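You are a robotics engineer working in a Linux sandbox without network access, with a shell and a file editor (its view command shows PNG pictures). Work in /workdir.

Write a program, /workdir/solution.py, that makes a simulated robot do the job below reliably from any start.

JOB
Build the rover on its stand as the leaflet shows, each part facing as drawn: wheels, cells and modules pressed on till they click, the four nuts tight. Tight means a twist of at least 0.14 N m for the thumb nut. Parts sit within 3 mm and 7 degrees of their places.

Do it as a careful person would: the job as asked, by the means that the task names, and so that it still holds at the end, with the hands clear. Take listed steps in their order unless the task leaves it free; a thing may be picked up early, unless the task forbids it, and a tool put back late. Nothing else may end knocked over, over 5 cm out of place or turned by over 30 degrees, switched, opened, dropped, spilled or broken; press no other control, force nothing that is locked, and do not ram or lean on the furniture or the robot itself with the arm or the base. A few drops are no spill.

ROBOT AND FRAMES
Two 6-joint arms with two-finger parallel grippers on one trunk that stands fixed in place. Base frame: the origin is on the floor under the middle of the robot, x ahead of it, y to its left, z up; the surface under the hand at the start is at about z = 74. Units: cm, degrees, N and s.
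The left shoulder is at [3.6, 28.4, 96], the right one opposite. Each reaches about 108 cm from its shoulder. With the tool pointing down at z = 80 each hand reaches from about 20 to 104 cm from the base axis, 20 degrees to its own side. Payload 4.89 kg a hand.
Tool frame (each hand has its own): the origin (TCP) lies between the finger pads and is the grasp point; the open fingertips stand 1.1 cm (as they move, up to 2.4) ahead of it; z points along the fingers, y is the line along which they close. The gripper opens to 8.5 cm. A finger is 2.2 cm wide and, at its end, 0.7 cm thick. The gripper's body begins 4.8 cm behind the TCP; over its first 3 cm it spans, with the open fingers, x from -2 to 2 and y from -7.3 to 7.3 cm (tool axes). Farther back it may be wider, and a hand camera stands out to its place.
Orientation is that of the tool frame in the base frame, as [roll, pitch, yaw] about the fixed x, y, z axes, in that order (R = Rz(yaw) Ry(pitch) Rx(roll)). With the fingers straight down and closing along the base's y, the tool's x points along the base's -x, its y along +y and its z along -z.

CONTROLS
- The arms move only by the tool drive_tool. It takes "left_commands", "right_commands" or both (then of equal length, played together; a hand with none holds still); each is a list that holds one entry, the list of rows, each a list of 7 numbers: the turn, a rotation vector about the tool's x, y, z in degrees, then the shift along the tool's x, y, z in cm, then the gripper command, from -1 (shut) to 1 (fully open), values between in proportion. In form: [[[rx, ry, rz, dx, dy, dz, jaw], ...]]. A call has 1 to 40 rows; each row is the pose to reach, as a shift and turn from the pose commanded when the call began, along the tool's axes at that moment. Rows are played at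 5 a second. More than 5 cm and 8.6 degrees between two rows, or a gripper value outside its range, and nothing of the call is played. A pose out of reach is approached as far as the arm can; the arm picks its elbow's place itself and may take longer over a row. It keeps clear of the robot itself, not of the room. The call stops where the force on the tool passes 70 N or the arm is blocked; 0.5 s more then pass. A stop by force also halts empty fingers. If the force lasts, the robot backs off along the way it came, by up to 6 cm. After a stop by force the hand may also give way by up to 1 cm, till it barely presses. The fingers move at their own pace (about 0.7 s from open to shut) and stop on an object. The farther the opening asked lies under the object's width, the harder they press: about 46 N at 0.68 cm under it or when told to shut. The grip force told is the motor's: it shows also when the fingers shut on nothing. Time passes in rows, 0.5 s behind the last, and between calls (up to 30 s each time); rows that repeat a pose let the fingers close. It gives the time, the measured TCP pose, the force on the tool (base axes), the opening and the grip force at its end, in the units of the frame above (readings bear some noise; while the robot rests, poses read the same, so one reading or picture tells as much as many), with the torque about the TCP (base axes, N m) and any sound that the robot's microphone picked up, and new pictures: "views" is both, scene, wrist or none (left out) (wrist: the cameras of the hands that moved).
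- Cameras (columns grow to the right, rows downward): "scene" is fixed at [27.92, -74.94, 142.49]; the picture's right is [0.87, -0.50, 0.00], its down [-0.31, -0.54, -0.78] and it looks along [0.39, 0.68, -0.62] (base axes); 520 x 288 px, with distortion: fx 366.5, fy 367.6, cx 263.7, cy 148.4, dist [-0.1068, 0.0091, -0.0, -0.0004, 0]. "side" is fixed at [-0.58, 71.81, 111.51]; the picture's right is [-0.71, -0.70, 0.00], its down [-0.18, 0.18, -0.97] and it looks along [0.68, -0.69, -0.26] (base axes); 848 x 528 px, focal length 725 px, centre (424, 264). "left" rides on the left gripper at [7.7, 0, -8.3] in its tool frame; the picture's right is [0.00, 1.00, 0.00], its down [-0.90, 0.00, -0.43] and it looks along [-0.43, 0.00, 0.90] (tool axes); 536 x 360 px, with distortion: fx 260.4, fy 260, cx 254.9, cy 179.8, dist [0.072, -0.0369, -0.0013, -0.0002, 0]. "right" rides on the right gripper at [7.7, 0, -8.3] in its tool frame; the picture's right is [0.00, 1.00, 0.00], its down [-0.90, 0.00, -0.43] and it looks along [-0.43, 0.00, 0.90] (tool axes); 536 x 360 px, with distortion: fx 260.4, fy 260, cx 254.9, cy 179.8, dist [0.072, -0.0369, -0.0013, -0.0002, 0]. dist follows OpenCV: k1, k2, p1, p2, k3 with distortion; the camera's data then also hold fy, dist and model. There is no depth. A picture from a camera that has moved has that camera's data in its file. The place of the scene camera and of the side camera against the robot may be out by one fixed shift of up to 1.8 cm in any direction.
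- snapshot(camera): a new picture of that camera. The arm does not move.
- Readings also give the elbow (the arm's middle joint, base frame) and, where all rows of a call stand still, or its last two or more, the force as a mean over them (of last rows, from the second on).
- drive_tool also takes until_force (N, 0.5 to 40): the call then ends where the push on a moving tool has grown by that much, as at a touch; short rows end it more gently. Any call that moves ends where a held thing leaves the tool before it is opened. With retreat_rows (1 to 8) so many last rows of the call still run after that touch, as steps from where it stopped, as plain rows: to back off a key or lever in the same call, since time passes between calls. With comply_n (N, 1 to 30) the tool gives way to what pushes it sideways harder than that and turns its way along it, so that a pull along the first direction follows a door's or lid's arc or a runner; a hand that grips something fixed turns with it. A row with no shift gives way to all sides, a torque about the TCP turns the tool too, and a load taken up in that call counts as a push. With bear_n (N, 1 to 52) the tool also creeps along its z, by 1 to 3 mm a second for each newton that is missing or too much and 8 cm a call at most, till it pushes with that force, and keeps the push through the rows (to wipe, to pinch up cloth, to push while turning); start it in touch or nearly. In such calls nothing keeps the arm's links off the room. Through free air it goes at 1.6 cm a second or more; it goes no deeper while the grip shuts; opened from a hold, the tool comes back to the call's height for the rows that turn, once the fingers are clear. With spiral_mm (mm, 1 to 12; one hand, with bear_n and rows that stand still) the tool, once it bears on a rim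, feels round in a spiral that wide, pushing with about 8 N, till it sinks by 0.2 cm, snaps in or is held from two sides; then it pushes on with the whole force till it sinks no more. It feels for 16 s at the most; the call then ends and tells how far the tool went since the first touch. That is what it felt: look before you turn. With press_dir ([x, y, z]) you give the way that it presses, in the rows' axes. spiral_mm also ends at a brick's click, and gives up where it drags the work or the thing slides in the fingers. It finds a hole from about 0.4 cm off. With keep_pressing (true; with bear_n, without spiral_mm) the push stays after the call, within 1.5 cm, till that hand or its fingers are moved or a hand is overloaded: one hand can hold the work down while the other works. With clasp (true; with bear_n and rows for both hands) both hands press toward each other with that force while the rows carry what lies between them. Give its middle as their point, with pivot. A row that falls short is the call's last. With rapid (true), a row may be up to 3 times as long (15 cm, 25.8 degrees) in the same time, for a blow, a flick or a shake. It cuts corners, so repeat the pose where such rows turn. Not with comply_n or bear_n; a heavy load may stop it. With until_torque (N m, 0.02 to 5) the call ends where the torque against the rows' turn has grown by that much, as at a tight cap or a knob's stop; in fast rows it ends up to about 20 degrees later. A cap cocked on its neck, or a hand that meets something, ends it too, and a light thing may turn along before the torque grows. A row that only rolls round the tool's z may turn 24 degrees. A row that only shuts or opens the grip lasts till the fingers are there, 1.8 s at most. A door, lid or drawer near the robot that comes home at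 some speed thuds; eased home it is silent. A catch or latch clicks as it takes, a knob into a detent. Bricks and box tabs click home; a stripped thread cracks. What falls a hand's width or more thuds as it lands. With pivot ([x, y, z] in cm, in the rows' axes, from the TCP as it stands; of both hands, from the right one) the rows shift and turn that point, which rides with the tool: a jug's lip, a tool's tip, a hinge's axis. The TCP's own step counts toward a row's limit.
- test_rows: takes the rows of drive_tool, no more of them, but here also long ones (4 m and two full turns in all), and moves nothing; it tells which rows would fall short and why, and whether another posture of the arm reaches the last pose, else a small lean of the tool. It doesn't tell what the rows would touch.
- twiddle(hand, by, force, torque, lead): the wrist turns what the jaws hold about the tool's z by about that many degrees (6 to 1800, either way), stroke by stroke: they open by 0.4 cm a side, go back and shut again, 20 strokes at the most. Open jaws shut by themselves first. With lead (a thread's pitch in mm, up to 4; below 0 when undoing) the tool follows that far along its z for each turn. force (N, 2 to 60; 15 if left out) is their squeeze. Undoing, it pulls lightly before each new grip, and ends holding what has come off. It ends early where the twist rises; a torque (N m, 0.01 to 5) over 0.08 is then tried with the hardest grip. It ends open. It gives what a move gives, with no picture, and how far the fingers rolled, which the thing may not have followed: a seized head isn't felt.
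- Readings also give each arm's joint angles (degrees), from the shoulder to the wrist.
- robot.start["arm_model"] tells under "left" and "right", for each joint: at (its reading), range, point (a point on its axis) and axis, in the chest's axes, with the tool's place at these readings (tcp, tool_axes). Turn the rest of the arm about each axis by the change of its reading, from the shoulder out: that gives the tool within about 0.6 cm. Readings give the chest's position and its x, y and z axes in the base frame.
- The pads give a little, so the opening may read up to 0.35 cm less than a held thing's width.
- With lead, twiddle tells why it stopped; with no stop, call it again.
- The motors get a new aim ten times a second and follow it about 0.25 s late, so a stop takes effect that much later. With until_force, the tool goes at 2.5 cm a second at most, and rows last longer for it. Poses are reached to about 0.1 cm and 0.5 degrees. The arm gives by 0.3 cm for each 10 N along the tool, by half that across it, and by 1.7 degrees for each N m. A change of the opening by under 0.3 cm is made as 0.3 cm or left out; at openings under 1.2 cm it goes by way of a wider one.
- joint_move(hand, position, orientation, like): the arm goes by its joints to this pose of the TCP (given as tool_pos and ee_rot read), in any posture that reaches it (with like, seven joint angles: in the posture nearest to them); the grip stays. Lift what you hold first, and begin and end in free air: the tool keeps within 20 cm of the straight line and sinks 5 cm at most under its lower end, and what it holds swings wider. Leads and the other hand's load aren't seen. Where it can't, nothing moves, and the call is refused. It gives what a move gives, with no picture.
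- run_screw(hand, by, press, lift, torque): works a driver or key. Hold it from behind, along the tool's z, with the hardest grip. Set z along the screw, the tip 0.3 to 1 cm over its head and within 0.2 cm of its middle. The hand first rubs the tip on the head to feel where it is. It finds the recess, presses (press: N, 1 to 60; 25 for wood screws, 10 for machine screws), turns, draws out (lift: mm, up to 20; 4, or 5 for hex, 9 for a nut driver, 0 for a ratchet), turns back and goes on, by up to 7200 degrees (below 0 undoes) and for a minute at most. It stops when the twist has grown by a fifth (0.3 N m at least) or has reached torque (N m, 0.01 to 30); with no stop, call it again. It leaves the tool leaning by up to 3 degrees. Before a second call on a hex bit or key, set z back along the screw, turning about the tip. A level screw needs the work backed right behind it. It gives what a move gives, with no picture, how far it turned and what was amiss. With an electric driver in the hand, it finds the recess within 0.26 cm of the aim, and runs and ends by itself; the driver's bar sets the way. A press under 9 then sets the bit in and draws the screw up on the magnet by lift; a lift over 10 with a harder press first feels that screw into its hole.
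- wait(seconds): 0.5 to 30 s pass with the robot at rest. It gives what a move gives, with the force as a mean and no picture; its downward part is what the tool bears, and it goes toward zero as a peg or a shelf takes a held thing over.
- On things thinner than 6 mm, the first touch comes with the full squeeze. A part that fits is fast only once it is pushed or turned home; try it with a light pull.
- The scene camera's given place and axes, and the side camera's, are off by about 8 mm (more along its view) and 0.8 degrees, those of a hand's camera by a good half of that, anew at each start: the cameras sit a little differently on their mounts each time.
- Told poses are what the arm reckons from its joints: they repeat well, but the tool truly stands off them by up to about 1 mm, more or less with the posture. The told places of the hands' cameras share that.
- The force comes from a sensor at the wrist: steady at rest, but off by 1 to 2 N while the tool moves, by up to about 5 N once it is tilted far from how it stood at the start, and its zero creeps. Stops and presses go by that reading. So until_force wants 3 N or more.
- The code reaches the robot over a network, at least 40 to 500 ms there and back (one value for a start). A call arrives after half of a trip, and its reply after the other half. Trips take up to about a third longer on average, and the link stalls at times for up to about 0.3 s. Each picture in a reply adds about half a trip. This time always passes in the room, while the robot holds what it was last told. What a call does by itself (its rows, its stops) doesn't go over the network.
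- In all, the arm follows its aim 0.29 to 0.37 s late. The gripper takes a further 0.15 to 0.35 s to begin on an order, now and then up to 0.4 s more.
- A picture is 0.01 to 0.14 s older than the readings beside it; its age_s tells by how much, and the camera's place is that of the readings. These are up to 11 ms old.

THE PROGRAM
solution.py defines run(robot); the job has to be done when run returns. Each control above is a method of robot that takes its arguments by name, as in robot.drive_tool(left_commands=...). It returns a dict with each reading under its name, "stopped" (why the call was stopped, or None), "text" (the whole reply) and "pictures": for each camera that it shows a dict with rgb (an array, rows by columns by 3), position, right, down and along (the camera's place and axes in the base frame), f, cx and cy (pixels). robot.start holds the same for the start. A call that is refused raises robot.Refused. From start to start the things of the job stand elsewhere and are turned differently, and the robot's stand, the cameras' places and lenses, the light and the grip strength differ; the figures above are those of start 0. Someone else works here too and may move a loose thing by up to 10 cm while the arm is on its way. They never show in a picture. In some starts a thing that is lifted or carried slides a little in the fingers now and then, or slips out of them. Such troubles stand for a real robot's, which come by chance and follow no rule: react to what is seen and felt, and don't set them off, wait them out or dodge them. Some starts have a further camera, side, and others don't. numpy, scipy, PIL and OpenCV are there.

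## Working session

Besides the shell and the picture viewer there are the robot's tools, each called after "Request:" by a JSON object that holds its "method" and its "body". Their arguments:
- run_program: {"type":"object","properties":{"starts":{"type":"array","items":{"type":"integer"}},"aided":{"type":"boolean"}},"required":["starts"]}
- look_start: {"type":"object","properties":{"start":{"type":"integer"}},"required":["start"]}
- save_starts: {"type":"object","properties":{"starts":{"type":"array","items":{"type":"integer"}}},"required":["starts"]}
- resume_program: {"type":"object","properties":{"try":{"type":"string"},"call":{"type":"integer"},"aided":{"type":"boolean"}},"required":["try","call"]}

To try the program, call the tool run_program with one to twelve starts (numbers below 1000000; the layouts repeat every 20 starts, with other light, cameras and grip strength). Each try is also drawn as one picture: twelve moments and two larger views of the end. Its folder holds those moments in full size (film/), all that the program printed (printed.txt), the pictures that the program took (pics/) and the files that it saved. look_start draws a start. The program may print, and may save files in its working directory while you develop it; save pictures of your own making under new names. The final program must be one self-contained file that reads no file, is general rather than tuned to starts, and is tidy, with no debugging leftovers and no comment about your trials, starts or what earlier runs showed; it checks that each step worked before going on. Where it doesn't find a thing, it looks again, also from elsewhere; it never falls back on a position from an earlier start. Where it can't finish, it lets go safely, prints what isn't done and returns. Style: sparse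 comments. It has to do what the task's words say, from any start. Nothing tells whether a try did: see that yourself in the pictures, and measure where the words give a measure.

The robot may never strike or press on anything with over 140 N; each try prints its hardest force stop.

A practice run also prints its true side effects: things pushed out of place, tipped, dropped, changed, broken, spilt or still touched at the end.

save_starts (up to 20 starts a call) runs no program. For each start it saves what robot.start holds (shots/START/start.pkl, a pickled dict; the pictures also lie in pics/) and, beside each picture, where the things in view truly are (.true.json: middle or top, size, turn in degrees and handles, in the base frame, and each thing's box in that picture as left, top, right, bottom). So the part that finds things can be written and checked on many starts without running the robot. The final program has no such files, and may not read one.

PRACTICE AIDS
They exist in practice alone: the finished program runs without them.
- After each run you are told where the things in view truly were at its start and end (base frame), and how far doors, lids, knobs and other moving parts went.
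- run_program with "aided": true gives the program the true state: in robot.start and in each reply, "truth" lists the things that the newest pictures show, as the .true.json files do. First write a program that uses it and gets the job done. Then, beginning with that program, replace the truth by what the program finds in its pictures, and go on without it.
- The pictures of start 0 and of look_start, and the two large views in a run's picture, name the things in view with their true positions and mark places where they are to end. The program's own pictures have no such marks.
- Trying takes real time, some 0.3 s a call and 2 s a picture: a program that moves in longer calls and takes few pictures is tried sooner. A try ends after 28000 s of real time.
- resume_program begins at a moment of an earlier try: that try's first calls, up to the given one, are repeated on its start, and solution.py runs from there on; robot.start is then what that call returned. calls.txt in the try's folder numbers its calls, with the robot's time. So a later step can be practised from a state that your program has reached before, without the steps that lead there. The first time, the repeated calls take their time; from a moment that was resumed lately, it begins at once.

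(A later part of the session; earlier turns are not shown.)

```bash
cd /workdir && cat src/d_vision.py src/e_search.py
```

```text
# ---------------------------------------------------------------- vision

LUMA_WEIGHT = np.eye(3) - 0.5 / 3


def table_colour(image):
    small = cv2.resize(image, None, fx=0.25, fy=0.25, interpolation=cv2.INTER_AREA).reshape(-1, 3)
    red, green = np.log((small[:, 0] + 4) / (small[:, 2] + 4)), np.log((small[:, 1] + 4) ** 2 / (small[:, 0] + 4) / (small[:, 2] + 4))
    likely = (small[:, 1] > 55) & (green > 0.12) & (green < 0.6) & (np.abs(red) < 0.4)
    return np.median(small[likely], axis=0) if likely.sum() > 200 else np.array([150.0, 175.0, 150.0])


class View:
    """One hand picture, undistorted and scaled so that the table is (1, 1, 1)."""

    def __init__(self, picture, mount, tool, opening):
        self.mount, self.tool, self.opening = mount, tool, opening
        right, along = unit(np.asarray(picture['right'], float)), unit(np.asarray(picture['along'], float))
        down = unit(np.cross(along, right))
        self.told = frame(np.c_[np.cross(down, along), down, along], picture['position'])
        self.f, self.middle = picture['f'], np.array([picture['cx'], picture['cy']])
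        lens = np.array([[self.f, 0, picture['cx']], [0, picture.get('fy', self.f), picture['cy']], [0, 0, 1]])
        ideal = lens.copy()
        ideal[1, 1] = self.f
        rgb = np.asarray(picture['rgb'], np.float32)
        self.size = np.array(rgb.shape[1::-1])
        maps = cv2.initUndistortRectifyMap(lens, np.asarray(picture.get('dist', np.zeros(5)), float), None, ideal,
                                           tuple(self.size), cv2.CV_32FC1)
        valid = (maps[0] >= 0) & (maps[0] <= self.size[0] - 1), (maps[1] >= 0) & (maps[1] <= self.size[1] - 1)
        spans = np.nonzero(valid[0].mean(0) > 0.8)[0], np.nonzero(valid[1].mean(1) > 0.8)[0]
        self.low, self.high = np.array([span[[0, -1]] for span in spans]).T
        rgb = np.clip(cv2.remap(rgb, *maps, cv2.INTER_CUBIC, borderMode=cv2.BORDER_REPLICATE), 0, 255)
        self.table = table_colour(rgb)
        self.image = rgb / self.table.astype(np.float32)

    @property
    def pose(self):
        return self.told @ self.mount

    def project(self, points):
        local = apply(inverse(self.pose), points)
        return local[..., :2] / np.maximum(local[..., 2:], 0.5) * self.f + self.middle

    def rays(self, pixels):
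        flat = (np.asarray(pixels, float) - self.middle) / self.f
        return unit(np.c_[flat, np.ones(len(flat))] @ self.pose[:3, :3].T)

    def contains(self, pixels, border=0):
        return np.all((pixels >= self.low + border) & (pixels <= self.high - border), axis=-1)

    def hand(self):
        return finger_shape(self.opening).at(self.tool)


def shaded(material, normal):
    return PALETTE[material] * (0.56 + 0.44 * np.maximum(normal[:, 2:], -0.2))


class Edges:
    """The visible edges of a shape in one view, with the picture's evidence across each."""
    STEP = 0.5

    def __init__(self, view, shape, pose, scenery, reach):
        placed, eye = shape.at(pose), view.pose[:3, 3]
        step = 4.0 * np.linalg.norm(pose[:3, 3] - eye) / view.f
        rows = np.vstack([shape.creases(step), placed.outlines(eye, step)])
        index, local = rows[:, 0].astype(int), rows[:, 1:4]
        points = placed.points(index, local)
        pixels = view.project(points)
        tangent = view.project(points + 0.01 * np.einsum('nij,nj->ni', placed.axes[index], rows[:, 4:])) - pixels
        normal = unit(tangent[:, ::-1] * (1, -1))
        keep = view.contains(pixels, 4) & (np.linalg.norm(tangent, axis=1) > 0.01 / step) & (placed.distance(points) > -0.004)
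        index, local, points, pixels, normal = (a[keep] for a in (index, local, points, pixels, normal))

        world = Shape.union([placed, view.hand(), *scenery])
        probes = np.vstack([pixels + side * normal for side in (-0.3, 0.3, -1.3, 1.3)])
        depth, hit, facing = world.cast(eye, view.rays(probes))
        material = np.where(hit >= 0, world.material[hit], 0)
        facing[hit < 0] = 0.75 * Z
        colour = shaded(material, facing).reshape(4, -1, 3)
        depth, hit, facing, material = depth.reshape(4, -1), hit.reshape(4, -1), facing.reshape(4, -1, 3), material.reshape(4, -1)
        depth = depth - np.linalg.norm(points - eye, axis=1)
        own = (hit >= 0) & (hit < len(placed))
        keep = (depth[:2].min(0) > -0.25) & (own[:2] & (np.abs(depth[:2]) < 0.25)).any(0)
        keep &= ~((depth < -0.5) & ~own).any(0)
        keep &= (material[0] != material[1]) | (np.einsum('ni,ni->n', facing[0], facing[1]) < 0.7)
        contrast = (colour[1] + colour[3] - colour[0] - colour[2]) / 2 @ LUMA_WEIGHT
        keep &= np.linalg.norm(contrast, axis=1) > 0.05
        self.view, self.index, self.local, self.normal = view, index[keep], local[keep], normal[keep]
        self.points, self.pixels = shape.points(self.index, self.local), pixels[keep]
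        self.offsets = np.arange(-reach, reach + 0.01, self.STEP)
        self.peaks, self.places = self.evidence(unit(contrast[keep]) @ LUMA_WEIGHT)

    def evidence(self, expected):
        """Strength and place of each step in the expected sense along the normals."""
        if not len(expected):
            return np.zeros((2, 0, len(self.offsets)))
        line = np.arange(-3, len(self.offsets) + 3) * self.STEP + self.offsets[0]
        grid = self.pixels[:, None] + line[None, :, None] * self.normal[:, None]
        tangent = self.normal[:, None, ::-1] * (1, -1)
        profile = sum(cv2.remap(self.view.image, (grid + t * tangent).astype(np.float32), None, cv2.INTER_LINEAR,
                                borderMode=cv2.BORDER_REPLICATE) for t in (-1.2, 0, 1.2)) / 3
        profile = np.einsum('nsc,nc->ns', profile, expected)
        slope = (profile[:, 4:] - profile[:, :-4] + profile[:, 3:-1] - profile[:, 1:-3]) / 3
        before, here, after = slope[:, :-2], slope[:, 1:-1], slope[:, 2:]
        peaks = np.where((here > before) & (here >= after) & (here > 0.008), here, 0)
        fine = 0.5 * (before - after) / np.minimum(before - 2 * here + after, -1e-9)
        return peaks, self.offsets + self.STEP * np.clip(fine, -0.5, 0.5)

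    def match(self, points, sigma):
        """Residual in pixels, weight, and gradient by each point's place."""
        pose = self.view.pose
        pixels = self.view.project(points)
        miss = self.places - np.einsum('ni,ni->n', pixels - self.pixels, self.normal)[:, None]
        best = np.arange(len(miss)), (np.sqrt(self.peaks) * np.exp(-0.5 * (miss / (1.5 * sigma)) ** 2)).argmax(1)
        residual, strength = miss[best], self.peaks[best]
        weight = strength ** 2 / (strength ** 2 + 0.035 ** 2) / (1 + (residual / sigma) ** 2) ** 2
        slant = np.einsum('ni,ni->n', self.normal, (pixels - self.view.middle) / self.view.f)
        depth = (points - pose[:3, 3]) @ pose[:3, 2]
        return residual, weight, (np.c_[self.normal, -slant] * (self.view.f / depth)[:, None]) @ pose[:3, :3].T


ROUGH = ((14, 7.0), (9, 4.0), (6, 2.5))
FINE = ((4, 1.5), (2.5, 0.8), (2, 0.5))


def stiffness(degrees, cm, axes=np.eye(3)):
    """The weight of a belief that a pose is right within these spreads along the axes."""
    turn = np.kron(np.eye(2), axes)
    return turn @ np.diag(np.r_[np.radians(np.ones(3) * degrees), np.ones(3) * cm] ** -2.0) @ turn.T


def fit(shape, pose, views, scenery, belief, passes=FINE, calibrate=False, expected=None, sizing=0.0):
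    """Moves a shape onto the pictures' edges; returns its pose and the share of its edges that were found.

    belief ties the pose to the expected one. With calibrate, the camera's mount is corrected as well.
    sizing is the share by which the shape's size may be off, so that size doesn't pass for distance.
    """
    expected = pose if expected is None else expected
    size = 12 + 3 * len(views)
    prior = np.zeros((size, size))
    for k, view in enumerate(views):
        sight = sizing * (pose - view.pose)[:3, 3]
        prior[12 + 3 * k:15 + 3 * k, 12 + 3 * k:15 + 3 * k] = np.linalg.inv(0.03 ** 2 * np.eye(3) + np.outer(sight, sight))
    prior[:6, :6] = belief
    prior[6:12, 6:12] = stiffness(0.7, (0.5, 0.5, 0.9)) if calibrate else stiffness(1e-4, 1e-5)
    drift, found = np.zeros((len(views), 3)), [np.zeros(1)]
    for reach, sigma in passes:
        edges = [Edges(view, shape, pose, scenery, reach) for view in views]
        for _ in range(3):
            state = np.r_[twist_between(expected, pose), twist_between(np.eye(4), views[0].mount) * calibrate, drift.ravel()]
            normal, pull, found = prior.copy(), -prior @ state, [np.zeros(1)]
            for k, seen in enumerate(edges):
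                if not len(seen.points):
                    continue
                points, told = apply(pose, seen.points), seen.view.told[:3, :3]
                residual, weight, gradient = seen.match(points + drift[k], sigma)
                slope = np.zeros((len(points), size))
                slope[:, :6] = np.c_[np.cross(points - pose[:3, 3], gradient), gradient]
                slope[:, 6:12] = -np.c_[np.cross(points - seen.view.pose[:3, 3], gradient) @ told, gradient @ told]
                slope[:, 12 + 3 * k:15 + 3 * k] = gradient
                normal += slope.T @ (slope * weight[:, None]) / sigma ** 2
                pull += slope.T @ (weight * residual) / sigma ** 2
                found.append(weight)
            step = np.linalg.solve(normal, pull)
            pose, drift = twisted(pose, step[:6]), drift + step[12:].reshape(-1, 3)
            if calibrate:
                views[0].mount[:] = twisted(views[0].mount, step[6:12])
    return pose, float(np.concatenate(found).mean())


# ---------------------------------------------------------------- finding parts

TINT = np.array([[1 / 3, 1 / 3, 1 / 3], [1, -1, 0], [0, -1, 1]])
TINT_LOW, TINT_STEP, TINT_BINS = np.array([-2.0, -1.1, -1.5]), np.array([0.1, 0.02, 0.025]), (28, 120, 104)
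SURE = 3.0


def tint(colours):
    """Brightness, redness and blueness on a log scale."""
    return np.log(colours + 0.1) @ TINT.T


def likelihoods():
    """For every colour bin, how much likelier each material is than just anything (log)."""
    grid = (np.indices(TINT_BINS).reshape(3, -1).T + 0.5) * TINT_STEP + TINT_LOW
    table = np.zeros((len(grid), len(MATERIALS)), np.float32)
    for m, name in enumerate(MATERIALS):
        for cluster in np.array(LOOKS[name][1:]) / 100:
            root = np.zeros((3, 3))
            root[np.tril_indices(3)] = cluster[4:]
            square = (np.linalg.solve(root, (grid - cluster[1:4]).T) ** 2).sum(0)
            table[:, m] += cluster[0] * 0.075 / np.prod(np.diag(root)) * (1 + square / 5) ** -4
    return np.log(table + 0.03)


def colour_bins(view):
    bins = np.clip(((tint(view.image) - TINT_LOW) / TINT_STEP).astype(int), 0, np.array(TINT_BINS) - 1)
    return np.ravel_multi_index(np.moveaxis(bins, -1, 0), TINT_BINS).astype(np.int32)


class Backdrop:
    """What a view should show without the loose parts, and how well that explains each pixel."""

    def __init__(self, view, things, leaflet, rim):
        self.view, self.eye, self.code = view, view.pose[:3, 3], colour_bins(view)
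        height, width = self.code.shape
        pixels = np.indices((height // 2, width // 2)).reshape(2, -1).T[:, ::-1] * 2 + 0.5
        self.rays = view.rays(pixels)
        self.depth = (TABLE - self.eye[2]) / np.minimum(self.rays[:, 2], -0.01)
        spots = (self.eye + self.rays * self.depth[:, None])[:, :2]
        self.label = np.where(np.all((spots > rim[0]) & (spots < rim[1]), axis=1), 0, -1)
        self.paint(leaflet, -1)
        self.paint(view.hand(), -1)
        self.paint(things)
        self.explain()

    def paint(self, shape, label=None):
        depth, hit, _ = shape.cast(self.eye, self.rays)
        front = depth < self.depth
        self.depth[front], self.label[front] = depth[front], shape.material[hit[front]] if label is None else label

    def explain(self):
        height, width = self.code.shape
        label = np.pad(self.label.reshape(height // 2, width // 2).repeat(2, 0).repeat(2, 1), 2, 'edge')
        self.base = np.full(self.code.shape, -np.inf, np.float32)
        for row, column in ((0, 2), (4, 2), (2, 0), (2, 4)):
            near = label[row:row + height, column:column + width]
            self.base = np.maximum(self.base, np.where(near < 0, np.inf, LIKELIHOOD[self.code, near]))

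    def gain(self, points, material):
        """How much better the material explains the picture at each point, and whether that point is seen."""
        pixels = self.view.project(points)
        inside = self.view.contains(pixels, 1)
        column, row = np.moveaxis((pixels * inside[..., None] + 0.5).astype(int), -1, 0)
        base = self.base[row, column]
        depth = self.depth[row // 2 * (self.code.shape[1] // 2) + column // 2]
        seen = inside & (base < np.inf) & (np.linalg.norm(points - self.eye, axis=-1) < depth + 0.6)
        return np.clip(LIKELIHOOD[self.code[row, column], material] - base, -SURE, SURE) * seen, seen

    def seeds(self, kind):
        """Places where unexplained patches of the kind's colours lie, with their areas."""
        marked = (LIKELIHOOD[:, kind.keys].max(1) > LIKELIHOOD_BEST - 1)[self.code] & (LIKELIHOOD_BEST[self.code] > self.base + 2)
        marked = cv2.morphologyEx(marked.astype(np.uint8), cv2.MORPH_OPEN, np.ones((2, 2)))
        _, _, stats, middles = cv2.connectedComponentsWithStats(cv2.morphologyEx(marked, cv2.MORPH_CLOSE, np.ones((3, 3))))
        for area, (column, row) in zip(stats[1:, 4], middles[1:]):
            cell = int(row) // 2 * (self.code.shape[1] // 2) + int(column) // 2
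            ray = self.rays[cell]
            depth = self.depth[cell] + kind.key_height / min(ray[2], -0.3)
            if area * (depth / self.view.f) ** 2 > kind.least_patch and depth < 60:
                yield self.eye + depth * ray, area


def sphere(count):
    z, around = spaced(count, 1), 2.39996 * np.arange(count)
    return np.c_[np.sqrt(1 - z * z) * np.cos(around), np.sqrt(1 - z * z) * np.sin(around), z]


BEARINGS = sphere(160)


@functools.cache
def sprites(kind):
    """For each bearing: sample points on what is seen of the part, their materials, and the area seen."""
    grid = np.stack(np.meshgrid(spaced(36, 1), spaced(36, 1), [0]), -1).reshape(-1, 3) * kind.radius
    rows = []
    for bearing in BEARINGS:
        eye = kind.middle + 300 * bearing
        rays = unit(apply(swing(Z, bearing) @ spin(Z, 27), grid) + kind.middle - eye)
        depth, hit, _ = kind.shape.cast(eye, rays)
        hits = np.nonzero(hit >= 0)[0]
        chosen = hits[np.linspace(0, len(hits) - 1, 110).astype(int)]
        rows.append((eye + rays[chosen] * depth[chosen, None], kind.shape.material[hit[chosen]], len(hits) * (kind.radius / 18) ** 2))
    return [np.array(column) for column in zip(*rows)]


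def likeness(kind, poses, backdrops):
    """For each pose: the evidence that the part lies so, and the area of it that the views could see."""
    points, materials, areas = sprites(kind)
    turn, place = poses[:, :3, :3], poses[:, :3, 3]
    evidence, area = np.zeros((2, len(poses)))
    for backdrop in backdrops:
        bearing = (np.einsum('ni,nij->nj', backdrop.eye - place - turn @ kind.middle, turn) @ BEARINGS.T).argmax(1)
        gain, seen = backdrop.gain(points[bearing] @ turn.transpose(0, 2, 1) + place[:, None], materials[bearing])
        evidence += gain.mean(1) * areas[bearing]
        area += seen.mean(1) * areas[bearing]
    return evidence, area


@functools.cache
def resting(kind):
    """The corners of the part's hull, and the unlike ways in which it can lie on a table."""
    hull = ConvexHull(kind.skin)
    ups, weight = [], kind.middle
    faces = np.unique(np.round(hull.equations, 3), axis=0)
    for face in faces[np.argsort(-faces[:, :3] @ weight - faces[:, 3])]:
        support = kind.skin[kind.skin @ face[:3] + face[3] > -0.03]
        flat = apply(swing(face[:3], Z), support - weight)[:, :2]
        if ConvexHull(flat, qhull_options='QJ').equations[:, 2].max() < 0.12:
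            if all(angle(apply(same, face[:3]), -up) > 9 for up in ups for same in kind.same):
                ups.append(-face[:3])
    corners = kind.skin[np.unique((kind.skin @ sphere(300).T).argmax(0))]
    return np.vstack([corners, kind.skin[::len(kind.skin) // 40]]), [swing(up, Z) for up in ups]


class Ground:
    """Heights of what loose parts may lie on."""
    CELL = 0.25

    def __init__(self, stand, shapes):
        self.corner, self.maps = stand[:2, 3] - 30, []
        cells = np.c_[np.indices((240, 240)).reshape(2, -1).T * self.CELL + self.corner, np.full(240 ** 2, TABLE)]
        eye = stand[:3, 3] + 3000 * Z
        rays = unit(cells - eye)
        for shape in shapes:
            self.maps.append(np.maximum(eye[2] + shape.cast(eye, rays)[0] * rays[:, 2], TABLE).reshape(240, 240))

    def height(self, points, layer):
        cell = np.clip(((points[..., :2] - self.corner) / self.CELL + 0.5).astype(int), 0, 239)
        return self.maps[layer][cell[..., 0], cell[..., 1]]

    def settle(self, kind, poses):
        """Lowers each pose till the part touches: the chassis if its middle is over that, else table or trays."""
        points = resting(kind)[0] @ poses[:, :3, :3].transpose(0, 2, 1) + poses[:, None, :3, 3]
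        aboard = self.height(poses[:, :3, :3] @ kind.middle + poses[:, :3, 3], 1) > TABLE + 2
        floor = np.where(aboard[:, None], self.height(points, 1), self.height(points, 0))
        poses[:, 2, 3] += (floor - points[..., 2]).max(1)
        return poses


def jostled(kind, poses, count, tilt, turn, cm, random):
    """Random neighbours of the poses, turned about the part's middle."""
    poses = poses[random.integers(len(poses), size=count)]
    spread = np.radians([tilt, tilt, turn]) * np.c_[np.tile(random.random((count, 1)) < 0.5, 2), np.ones(count)]
    middle = poses[:, :3, :3] @ kind.middle + poses[:, :3, 3] + random.normal(size=(count, 3)) * cm
    poses[:, :3, :3] = Rotation.from_rotvec(random.normal(size=(count, 3)) * spread).as_matrix() @ poses[:, :3, :3]
    poses[:, :3, 3] = middle - poses[:, :3, :3] @ kind.middle
    return poses


def search(kind, seed, backdrops, ground, known=()):
    """A few unlike poses near the seed in which the part explains the pictures, the best first."""
    random = np.random.default_rng(0)
    step = 0.25 + kind.radius / 7
    offsets = [np.array([x, y, 0]) * step for x in (-1, 0, 1) for y in (-1, 0, 1)]
    turned = [spin(Z, yaw) @ rest for rest in resting(kind)[1]
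              for yaw in range(0, 1 if kind.axis is not None and abs(apply(rest, kind.axis)[2]) > 0.99 else 360, 15)]
    poses = np.array(turned).repeat(len(offsets), 0)
    poses[:, :3, 3] = seed + np.tile(offsets, (len(turned), 1)) - poses[:, :3, :3] @ kind.key_middle
    poses = np.array([*ground.settle(kind, poses), *(pose for pose in known if gap(pose, shift(seed))[0] < 4)])
    evidence = likeness(kind, poses, backdrops)[0]
    results, least = [], max(0, 0.5 * evidence.max())
    while len(results) < 3 and evidence.max() > least:
        best = poses[evidence.argmax()][None]
        evidence[kind.turn_between(best[0], poses) < 35] = 0
        for scale in (1, 0.7, 0.5, 0.3):
            best = np.vstack([best, ground.settle(kind, jostled(kind, best, 80, 10 * scale, 10 * scale, 0.6 * step * scale, random))])
            scores = likeness(kind, best, backdrops)[0]
            best = best[np.argsort(-scores)[:5]]
        results.append((scores.max(), best[0]))
    return [pose for _, pose in sorted(results, key=lambda result: -result[0])]


def proof(kind, pose, backdrops):
    """Like likeness(), for one pose and pixel by pixel."""
    shape, middle, evidence, area = kind.shape.at(pose), apply(pose, kind.middle), 0.0, 1e-6
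    for backdrop in backdrops:
        rays = backdrop.rays[backdrop.rays @ (middle - backdrop.eye) > np.sqrt(abs(np.sum((middle - backdrop.eye) ** 2) - kind.radius ** 2))]
        depth, hit, _ = shape.cast(backdrop.eye, rays)
        depth, rays, hit = depth[hit >= 0], rays[hit >= 0], hit[hit >= 0]
        gain, seen = backdrop.gain(backdrop.eye + rays * depth[:, None], shape.material[hit])
        patch = (2 * depth / backdrop.view.f) ** 2 * (rays @ backdrop.view.pose[:3, 2]) ** 3
        evidence, area = evidence + gain @ patch, area + seen @ patch
    return evidence, area


LIKELIHOOD = likelihoods()
LIKELIHOOD_BEST = LIKELIHOOD.max(1)
```

```bash
cd /workdir && cat src/f_world.py src/g_arm.py
```

```text
# ---------------------------------------------------------------- the bench as the robot knows it

class Part:
    def __init__(self, kind, pose):
        self.kind, self.pose = kind, pose
        self.seen_by, self.views = None, []

    @property
    def shape(self):
        return self.kind.shape.at(self.pose)

    @property
    def skin(self):
        return apply(self.pose, self.kind.skin)

    @property
    def middle(self):
        return apply(self.pose, self.kind.middle)


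class Place(Part):
    """Where a part is to be put: it goes in by the depth, and is made fast by a click or a thread, or not at all."""

    def __init__(self, kind, pose, depth=0.0, fastening=None, host=None, cost=0.0):
        super().__init__(kind, pose)
        self.depth, self.fastening, self.host, self.cost = depth, fastening, host, cost
        self.out = pose[:3, 1] if depth and kind.name == 'wheel' else Z
        self.most_tilt = 3 if fastening == 'thread' else 63
        self.least_gap = -0.15 if depth and kind.name == 'cell' else 0.08

    def blockers(self, bench, but=None):
        """The loose parts that lie where this one has to pass."""
        swept = Shape.union([self.shape.at(shift(self.out * rise)) for rise in np.linspace(0, self.depth + 1, 4)])
        return [part for part in bench.loose if part is not but and np.linalg.norm(part.middle - self.middle) < 20
                and swept.distance(part.skin[::3]).min() < 0.35]


class Step:
    """One part of the leaflet."""

    def __init__(self, name, depth, fastening, host, pose):
        self.kind, self.depth, self.fastening, self.host, self.pose = KINDS[name], depth, fastening, KINDS[host], pose

    def seat(self, bench):
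        host = next(part for part in bench.built if part.kind is self.host)
        return Place(self.kind, host.pose @ self.pose, self.depth, self.fastening, host)


ORDER = [Step(*step, pose) for *step, poses in STEPS for pose in poses]


def table_votes(views, points):
    """For each point: in how many views it has the table's colour, and in how many it is seen."""
    votes, seen = np.zeros((2, *points.shape[:-1]))
    for view in views:
        height, width = view.image.shape[:2]
        cells = np.indices((height // 8 + 1, width // 8 + 1))
        hidden = view.hand().cast(view.pose[:3, 3], view.rays(cells.reshape(2, -1).T[:, ::-1] * 8 + 4))[1] >= 0
        hidden = cv2.dilate(hidden.reshape(cells.shape[1:]).astype(np.uint8), np.ones((3, 3))) > 0
        pixels = view.project(points)
        inside = view.contains(pixels, 2)
        column, row = np.moveaxis((pixels * inside[..., None] + 0.5).astype(int), -1, 0)
        inside &= ~hidden[row // 8, column // 8]
        votes += inside & (LIKELIHOOD[colour_bins(view), 0] > 0)[row, column]
        seen += inside
    return votes, seen


def find_rim(views):
    """Opposite corners of the table top."""
    cells = np.stack(np.meshgrid(np.arange(10.0, 130), np.arange(-100.0, 100), [TABLE], indexing='ij'), -1)[:, :, 0]
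    votes, seen = table_votes(views, cells)
    top = cv2.morphologyEx((votes > 0.4 * seen).astype(np.uint8), cv2.MORPH_OPEN, np.ones((5, 5)))
    _, labels, stats, _ = cv2.connectedComponentsWithStats(cv2.morphologyEx(top, cv2.MORPH_CLOSE, np.ones((5, 5))))
    spots = cells[labels == 1 + stats[1:, 4].argmax(), :2]
    return np.percentile(spots, 0.3, axis=0), np.percentile(spots, 99.7, axis=0)


def find_leaflet(views, stand):
    """The leaflet's pose: where the table shows just outside its border but not inside."""
    def border(inset):
        sides = [(0, s * (21.1 - inset), z) for s in (-1, 1) for z in np.arange(1.5, 9)]
        return apply(LEAN, [(0, y, inset) for y in np.linspace(-19, 19, 20)] + sides)

    grid = itertools.product(np.arange(10, 32), np.arange(-18, 19, 1.5), np.arange(-15, 16, 3))
    poses = np.array([stand @ shift(x, y, 0) @ spin(Z, yaw) for x, y, yaw in grid])
    probes = np.einsum('nij,skj->nski', poses[:, :3, :3], np.stack([border(-1.2), border(1.2)])) + poses[:, None, None, :3, 3]
    votes, seen = table_votes(views, probes)
    best = poses[(votes.sum(2) / (seen.sum(2) + 1) @ (1, -1)).argmax()]
    return fit(LEAFLET, best, views, [CHASSIS.at(stand)], stiffness((0.01, 0.01, 9), (3, 3, 0.01)), ROUGH)[0]


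def nearest(backdrops, point):
    """The four closest views that show the point."""
    showing = [backdrop for backdrop in backdrops if backdrop.gain(point[None], 0)[1][0]]
    return sorted(showing, key=lambda backdrop: np.linalg.norm(backdrop.eye - point))[:4]


class Bench:
    """The stand, the parts built in and the loose ones."""

    def __init__(self, stand, views):
        self.stand, self.built, self.loose = stand, [Part(KINDS['chassis'], stand)], []
        self.rim, self.leaflet = find_rim(views), EASEL.at(find_leaflet(views, stand))
        self.leaflet_skin, self.ground = self.leaflet.skin(1.0), self.survey_ground()

    def fixtures(self, without=None):
        return Shape.union([TRAYS.at(self.stand), *(part.shape for part in self.built if part is not without)])

    def survey_ground(self):
        return Ground(self.stand, [TRAYS.at(self.stand), self.fixtures()])

    def scenery(self, without=None):
        return [self.fixtures(without), self.leaflet, *(part.shape for part in self.loose if part is not without)]

    def wanted(self, kind):
        return kind.count - sum(part.kind is kind for part in self.built + self.loose)

    def sharpen(self, part, views, passes=ROUGH[2:] + FINE):
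        """Refines a loose part's pose on the edges in the views; returns the share of edges found."""
        pose, support = fit(part.kind.shape, part.pose, views, self.scenery(part), stiffness(5, (0.3, 0.3, 0.15)), passes, sizing=0.01)
        part.pose = part.kind.squared(pose)
        return support

    def level(self, part, views):
        """Refines the pose once more, square on the table if the part lies nearly so."""
        kind, pose, belief = part.kind, part.pose, stiffness(5, 0.2)
        up = pose[2, :3]
        if kind.axis is None:
            square = np.sign(up) * (np.abs(up) == np.abs(up).max())
        else:
            along = kind.axis * (up @ kind.axis)
            square = along if abs(up @ kind.axis) > 0.7 else up - along
        laid = moved(swing(pose[:3, :3] @ square, Z) @ pose, pose[:3, 3])
        laid = shift(0, 0, TABLE - apply(laid, kind.skin)[:, 2].min()) @ laid
        free, support = fit(kind.shape, pose, views, self.scenery(part), belief, sizing=0.01)
        part.pose = free
        if angle(up, square) < 6:
            on_table = abs((laid - pose)[2, 3]) < 0.25
            laid = laid if on_table else moved(laid, pose[:3, 3])
            belief = stiffness((0.1, 0.1, 5), (0.2, 0.2, 0.03 if on_table else 0.2))
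            laid, level_support = fit(kind.shape, laid, views, self.scenery(part), belief, sizing=0.01)
            part.pose = laid if level_support > 0.85 * support else free
        return support

    def realign(self, host, views, others):
        """Corrects the rover's pose, which has some play on the stand, by what the views show of the host."""
        shown = self.built if host is self.built[0] else [host]
        shape = Shape.union([part.shape for part in shown]).at(inverse(host.pose))
        scenery = [TRAYS.at(self.stand), *others, *(part.shape for part in self.built + self.loose if part not in shown)]
        pose, support = fit(shape, host.pose, views, scenery, stiffness((0.03, 0.03, 0.5), (0.1, 0.1, 0.01)), ROUGH[2:] + FINE, sizing=0.005)
        move = pose @ inverse(host.pose)
        log('realign', dtw(host.pose, pose), round(support, 2))
        for part in self.built:
            part.pose = move @ part.pose
        return move

    def decide(self, kind, poses, backdrops):
        """The part in the best of the poses and their look-alikes, or None if none is borne out."""
        near = nearest(backdrops, apply(poses[0], kind.middle))
        options = []
        for pose in poses + [poses[0] @ twin for twin in kind.twins] if near else ():
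            part = Part(kind, pose)
            support = self.sharpen(part, [backdrop.view for backdrop in near])
            evidence, area = proof(kind, part.pose, near)
            options.append((evidence * (0.4 + support), evidence / area, support, part))
        if options:
            _, quality, support, part = max(options, key=lambda option: option[0])
            part.rate = (quality, support, sorted([o[0] for o in options if kind.turn_between(part.pose, o[3].pose) > 30] + [0])[-1] / _)
            if quality > 0.5 and support > 0.25:
                return part
        return None

    def backdrops(self, views):
        fixtures = self.fixtures()
        return [Backdrop(view, fixtures, self.leaflet, self.rim) for view in views]

    def shows(self, part, views):
        """Whether the views bear out that the part lies so."""
        evidence, area = likeness(part.kind, part.pose[None], self.backdrops(views))
        return evidence[0] > 0.5 * area[0]

    def update(self, views, hints=()):
        """Checks the loose parts that the views show, and takes in those that lie somewhere new; hints are likely parts."""
        backdrops = self.backdrops(views)

        def rate(kind, pose):
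            evidence, area = (value[0] for value in likeness(kind, pose[None], backdrops))
            return evidence / max(area, 1e-6), area / sprites(kind)[2].mean(), evidence

        def admit(part):
            self.loose.append(part)
            for backdrop in backdrops:
                if backdrop.view.contains(backdrop.view.project(part.middle), -25 * part.kind.radius):
                    backdrop.paint(part.shape)
                    backdrop.explain()

        known, self.loose = sorted(self.loose, key=lambda part: -part.kind.radius), []
        for part in known:
            quality, glimpses, _ = rate(part.kind, part.pose)
            if glimpses < 0.5 or quality > 0.7:
                admit(part)
        for _ in range(2):
            found = [(kind, poses) for kind in KINDS.values() if self.wanted(kind) > 0
                     for poses in self.candidates(kind, backdrops, [part.pose for part in hints if part.kind is kind])]
            while found:
                found = [(rate(kind, poses[0]), kind, poses) for kind, poses in found if self.wanted(kind) > 0]
                found = sorted(((evidence / (glimpses + 1), kind, poses) for (quality, glimpses, evidence), kind, poses in found
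                                if quality > 0.5 and glimpses > 0.6), key=lambda entry: entry[0])
                found = [entry[1:] for entry in found]
                part = self.decide(*found.pop(), backdrops) if found else None
                if part:
                    admit(part)

    def candidates(self, kind, backdrops, known):
        seeds = sorted((seed for backdrop in backdrops for seed in backdrop.seeds(kind)), key=lambda seed: -seed[1])
        tried = []
        for seed, _ in seeds:
            if len(tried) < 14 and all(np.linalg.norm(seed - other) > 1.2 + kind.radius / 4 for other in tried):
                tried.append(seed)
                poses = search(kind, seed, nearest(backdrops, seed), self.ground, known)
                if poses:
                    yield poses


# ---------------------------------------------------------------- arms

DOWN = frame(np.diag([-1.0, 1.0, -1.0]))
CAMERA = frame(np.c_[Y, unit(np.array([-0.9, 0, -0.43])), unit(np.array([-0.43, 0, 0.9]))], (7.7, 0, -8.3))
WIDE = 8.5
SETTLING = np.linalg.inv(stiffness(0.2, 0.05))


class Setback(Exception):
    """A step did not go as planned."""


def wrap(degrees):
    return (degrees + 180) % 360 - 180


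def lean_and_heading(pose):
    lean = swing(-Z, pose[:3, 2])
    level = lean[:3, :3].T @ pose[:3, 1]
    return Rotation.from_matrix(lean[:3, :3]).as_rotvec(), np.degrees(np.arctan2(-level[0], level[1]))


def camera_aimed(target, distance, heading, tilt):
    """The tool pose whose camera looks at the target, tilted from straight down toward the heading."""
    tool = spin(Z, heading) @ spin(Y, 25.5 - tilt) @ DOWN
    camera = tool @ CAMERA
    return moved(tool, np.asarray(target) - distance * camera[:3, 2] - camera[:3, 3])


class Hand:
    """One arm: its reach, its moves and its camera."""

    def __init__(self, robot, name):
        self.robot, self.name, self.reply = robot, name, robot.start
        self.side = 1 if name == 'left' else -1
        self.mount, self.stand = np.eye(4), None
        self.park = moved(DOWN, (42, 58 * self.side, 108))
        self.aim, self.doubt, self.jaw = self.pose, SETTLING.copy(), min(WIDE, self.opening)
        self.tare = np.zeros(3)
        model = robot.start['arm_model'][name]
        chest = frame(np.array(robot.start['chest axes']).T, robot.start['chest position'])
        points, axes = apply(chest, model['point']), np.array(model['axis']) @ chest[:3, :3].T
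        self.base, tool = points[0], self.pose
        self.wrist = (tool[:3, 3] - points[5]) @ tool[:3, 2]
        wrist = tool[:3, 3] - self.wrist * tool[:3, 2]
        self.offset = (wrist - self.base) @ axes[1]
        self.knuckle = np.linalg.norm(np.cross(wrist - points[4], axes[1]))
        self.links = [np.linalg.norm(np.cross(points[b] - points[a], axes[1])) for a, b in ((1, 3), (3, 4))]
        self.roll_sense, self.roll_zero = np.sign(axes[6] @ tool[:3, 2]), 0.0
        self.roll_zero = model['at'][6] - self.posture(tool)[1]

    def read(self, what):
        return np.array(self.reply[f'{self.name}_{what}'], float)

    @property
    def pose(self):
        return frame(Rotation.from_euler('xyz', self.read('ee_rot'), degrees=True).as_matrix(), self.read('tool_pos'))

    @property
    def opening(self):
        return float(self.read('opening'))

    @property
    def force(self):
        return self.read('force') - self.tare

    def posture(self, tool):
        """For one tool pose or many: slack in the reach, the last joint's angle, and points along the wrist and forearm."""
        wrist = tool[..., :3, 3] - self.wrist * tool[..., :3, 2]
        flat = (wrist - self.base)[..., :2]
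        distance = np.maximum(np.linalg.norm(flat, axis=-1), abs(self.offset) + 0.1)
        heading = np.arctan2(flat[..., 1], flat[..., 0]) - np.arcsin(self.offset / distance)
        across = np.stack([-np.sin(heading), np.cos(heading), 0 * heading], -1)
        ahead = unit(np.cross(tool[..., :3, 2], across))
        knuckle = wrist - self.knuckle * ahead
        chord = knuckle - self.offset * across - self.base
        length, (upper, fore) = np.linalg.norm(chord, axis=-1, keepdims=True), self.links
        along = (length ** 2 + upper ** 2 - fore ** 2) / (2 * length)
        elbow = self.base + unit(chord) * along + np.cross(unit(chord), across) * np.sqrt(np.maximum(upper ** 2 - along ** 2, 0))
        roll = np.degrees(np.arctan2((ahead * -tool[..., :3, 1]).sum(-1), (ahead * tool[..., :3, 0]).sum(-1)))
        links = np.concatenate([np.linspace(wrist, knuckle - 2 * ahead, 3), np.linspace(knuckle, self.base + chord, 3),
                                np.linspace(self.base + chord, elbow, 5)])
        slack = np.minimum(upper + fore - 1.0 - length[..., 0], distance - 24)
        return slack, wrap(self.roll_zero + self.roll_sense * roll), links

    def reaches(self, tool):
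        slack, roll, _ = self.posture(tool)
        return (slack > 0) & (np.abs(roll) < 166)

    def line(self, start, end, step=4.5):
        """Poses from start to end, turning the way round that the last joint allows."""
        (lean, heading), (last_lean, last_heading) = lean_and_heading(start), lean_and_heading(end)
        turn = wrap(last_heading - heading)
        for turn in (turn, turn - 360 * np.sign(turn)):
            swept = np.hypot(turn, np.degrees(np.linalg.norm(last_lean - lean)))
            count = int(np.ceil(max(gap(start, end)[0] / step, swept / min(7.5, 4 * step), 1)))
            poses = [frame(Rotation.from_rotvec(lean + t * (last_lean - lean)).as_matrix(), start[:3, 3] + t * (end - start)[:3, 3])
                     @ spin(Z, heading + t * turn) @ DOWN for t in np.arange(1, count + 1) / count]
            if np.abs(np.diff(self.posture(np.array([start] + poses))[1])).max() < 90:
                break
        return poses

    def call(self, control, **arguments):
        self.reply = getattr(self.robot, control)(**arguments)
        return self.reply

    def play(self, poses, jaw=None, **options):
        """Drives through the poses; returns why it stopped, or None."""
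        if jaw is not None:
            self.jaw = jaw
        command = float(np.clip(self.jaw / WIDE * 2 - 1, -1, 1))
        while poses:
            rows = []
            for pose in poses[:40]:
                twist = twist_between(np.eye(4), inverse(self.aim) @ pose)
                if rows and np.linalg.norm(twist[:3]) > 2.7:
                    break
                rows.append([*np.degrees(twist[:3]).tolist(), *twist[3:].tolist(), command])
            stopped = self.call('drive_tool', **{f'{self.name}_commands': [rows]}, **options)['stopped']
            played, poses = poses[:len(rows)], poses[len(rows):]
            if stopped and 'until_force' in options:
                passed = [twisted(a, t * twist_between(a, b)) for a, b in zip([self.aim] + played, played) for t in np.linspace(0, 1, 9)]
                played = [min(passed, key=lambda pose: np.dot(gap(pose, self.pose), (1, 0.1)))]
                self.doubt += SETTLING
            lever = np.eye(6)
            lever[3:, :3] = np.cross((played[-1] - self.aim)[:3, 3], np.eye(3))
            self.aim, self.doubt = played[-1], lever @ self.doubt @ lever.T + SETTLING / 200
            if 'bear_n' in options or (stopped and ('until_force' not in options or 'measured' in stopped)):
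                self.forget_aim()
            if stopped:
                return stopped
        return None

    def forget_aim(self):
        self.aim, self.doubt = self.pose, 4 * SETTLING

    def follow(self, poses, **options):
        """Plays poses through free air. Rows count from the commanded pose, which isn't told: the readings correct its estimate."""
        stopped = self.play(poses + poses[-1:], **options)
        if not stopped:
            distance, turn = gap(self.aim, self.pose)
            if distance > 0.5 or turn > 2:
                self.doubt += np.linalg.inv(stiffness(turn + 0.1, distance + 0.1))
            gain = self.doubt @ np.linalg.inv(self.doubt + SETTLING)
            self.aim, self.doubt = twisted(self.aim, gain @ twist_between(self.aim, self.pose)), self.doubt - gain @ self.doubt
        return stopped

    def go(self, *waypoints, step=4.5, **options):
        legs = zip((self.aim, *waypoints), waypoints)
        return self.follow([pose for start, end in legs for pose in self.line(start, end, step)], **options)

    def push(self, end, step=0.15, **options):
        """A slow move that may touch."""
        return self.play(self.line(self.aim, end, step) + [end] * 2, **options)

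    def grip(self, jaw):
        self.play([self.aim] * 4, jaw)
        return self.opening

    def look(self):
        picture = self.robot.snapshot(camera=self.name)['pictures'][self.name]
        return View(picture, self.mount, self.pose, self.opening)
```

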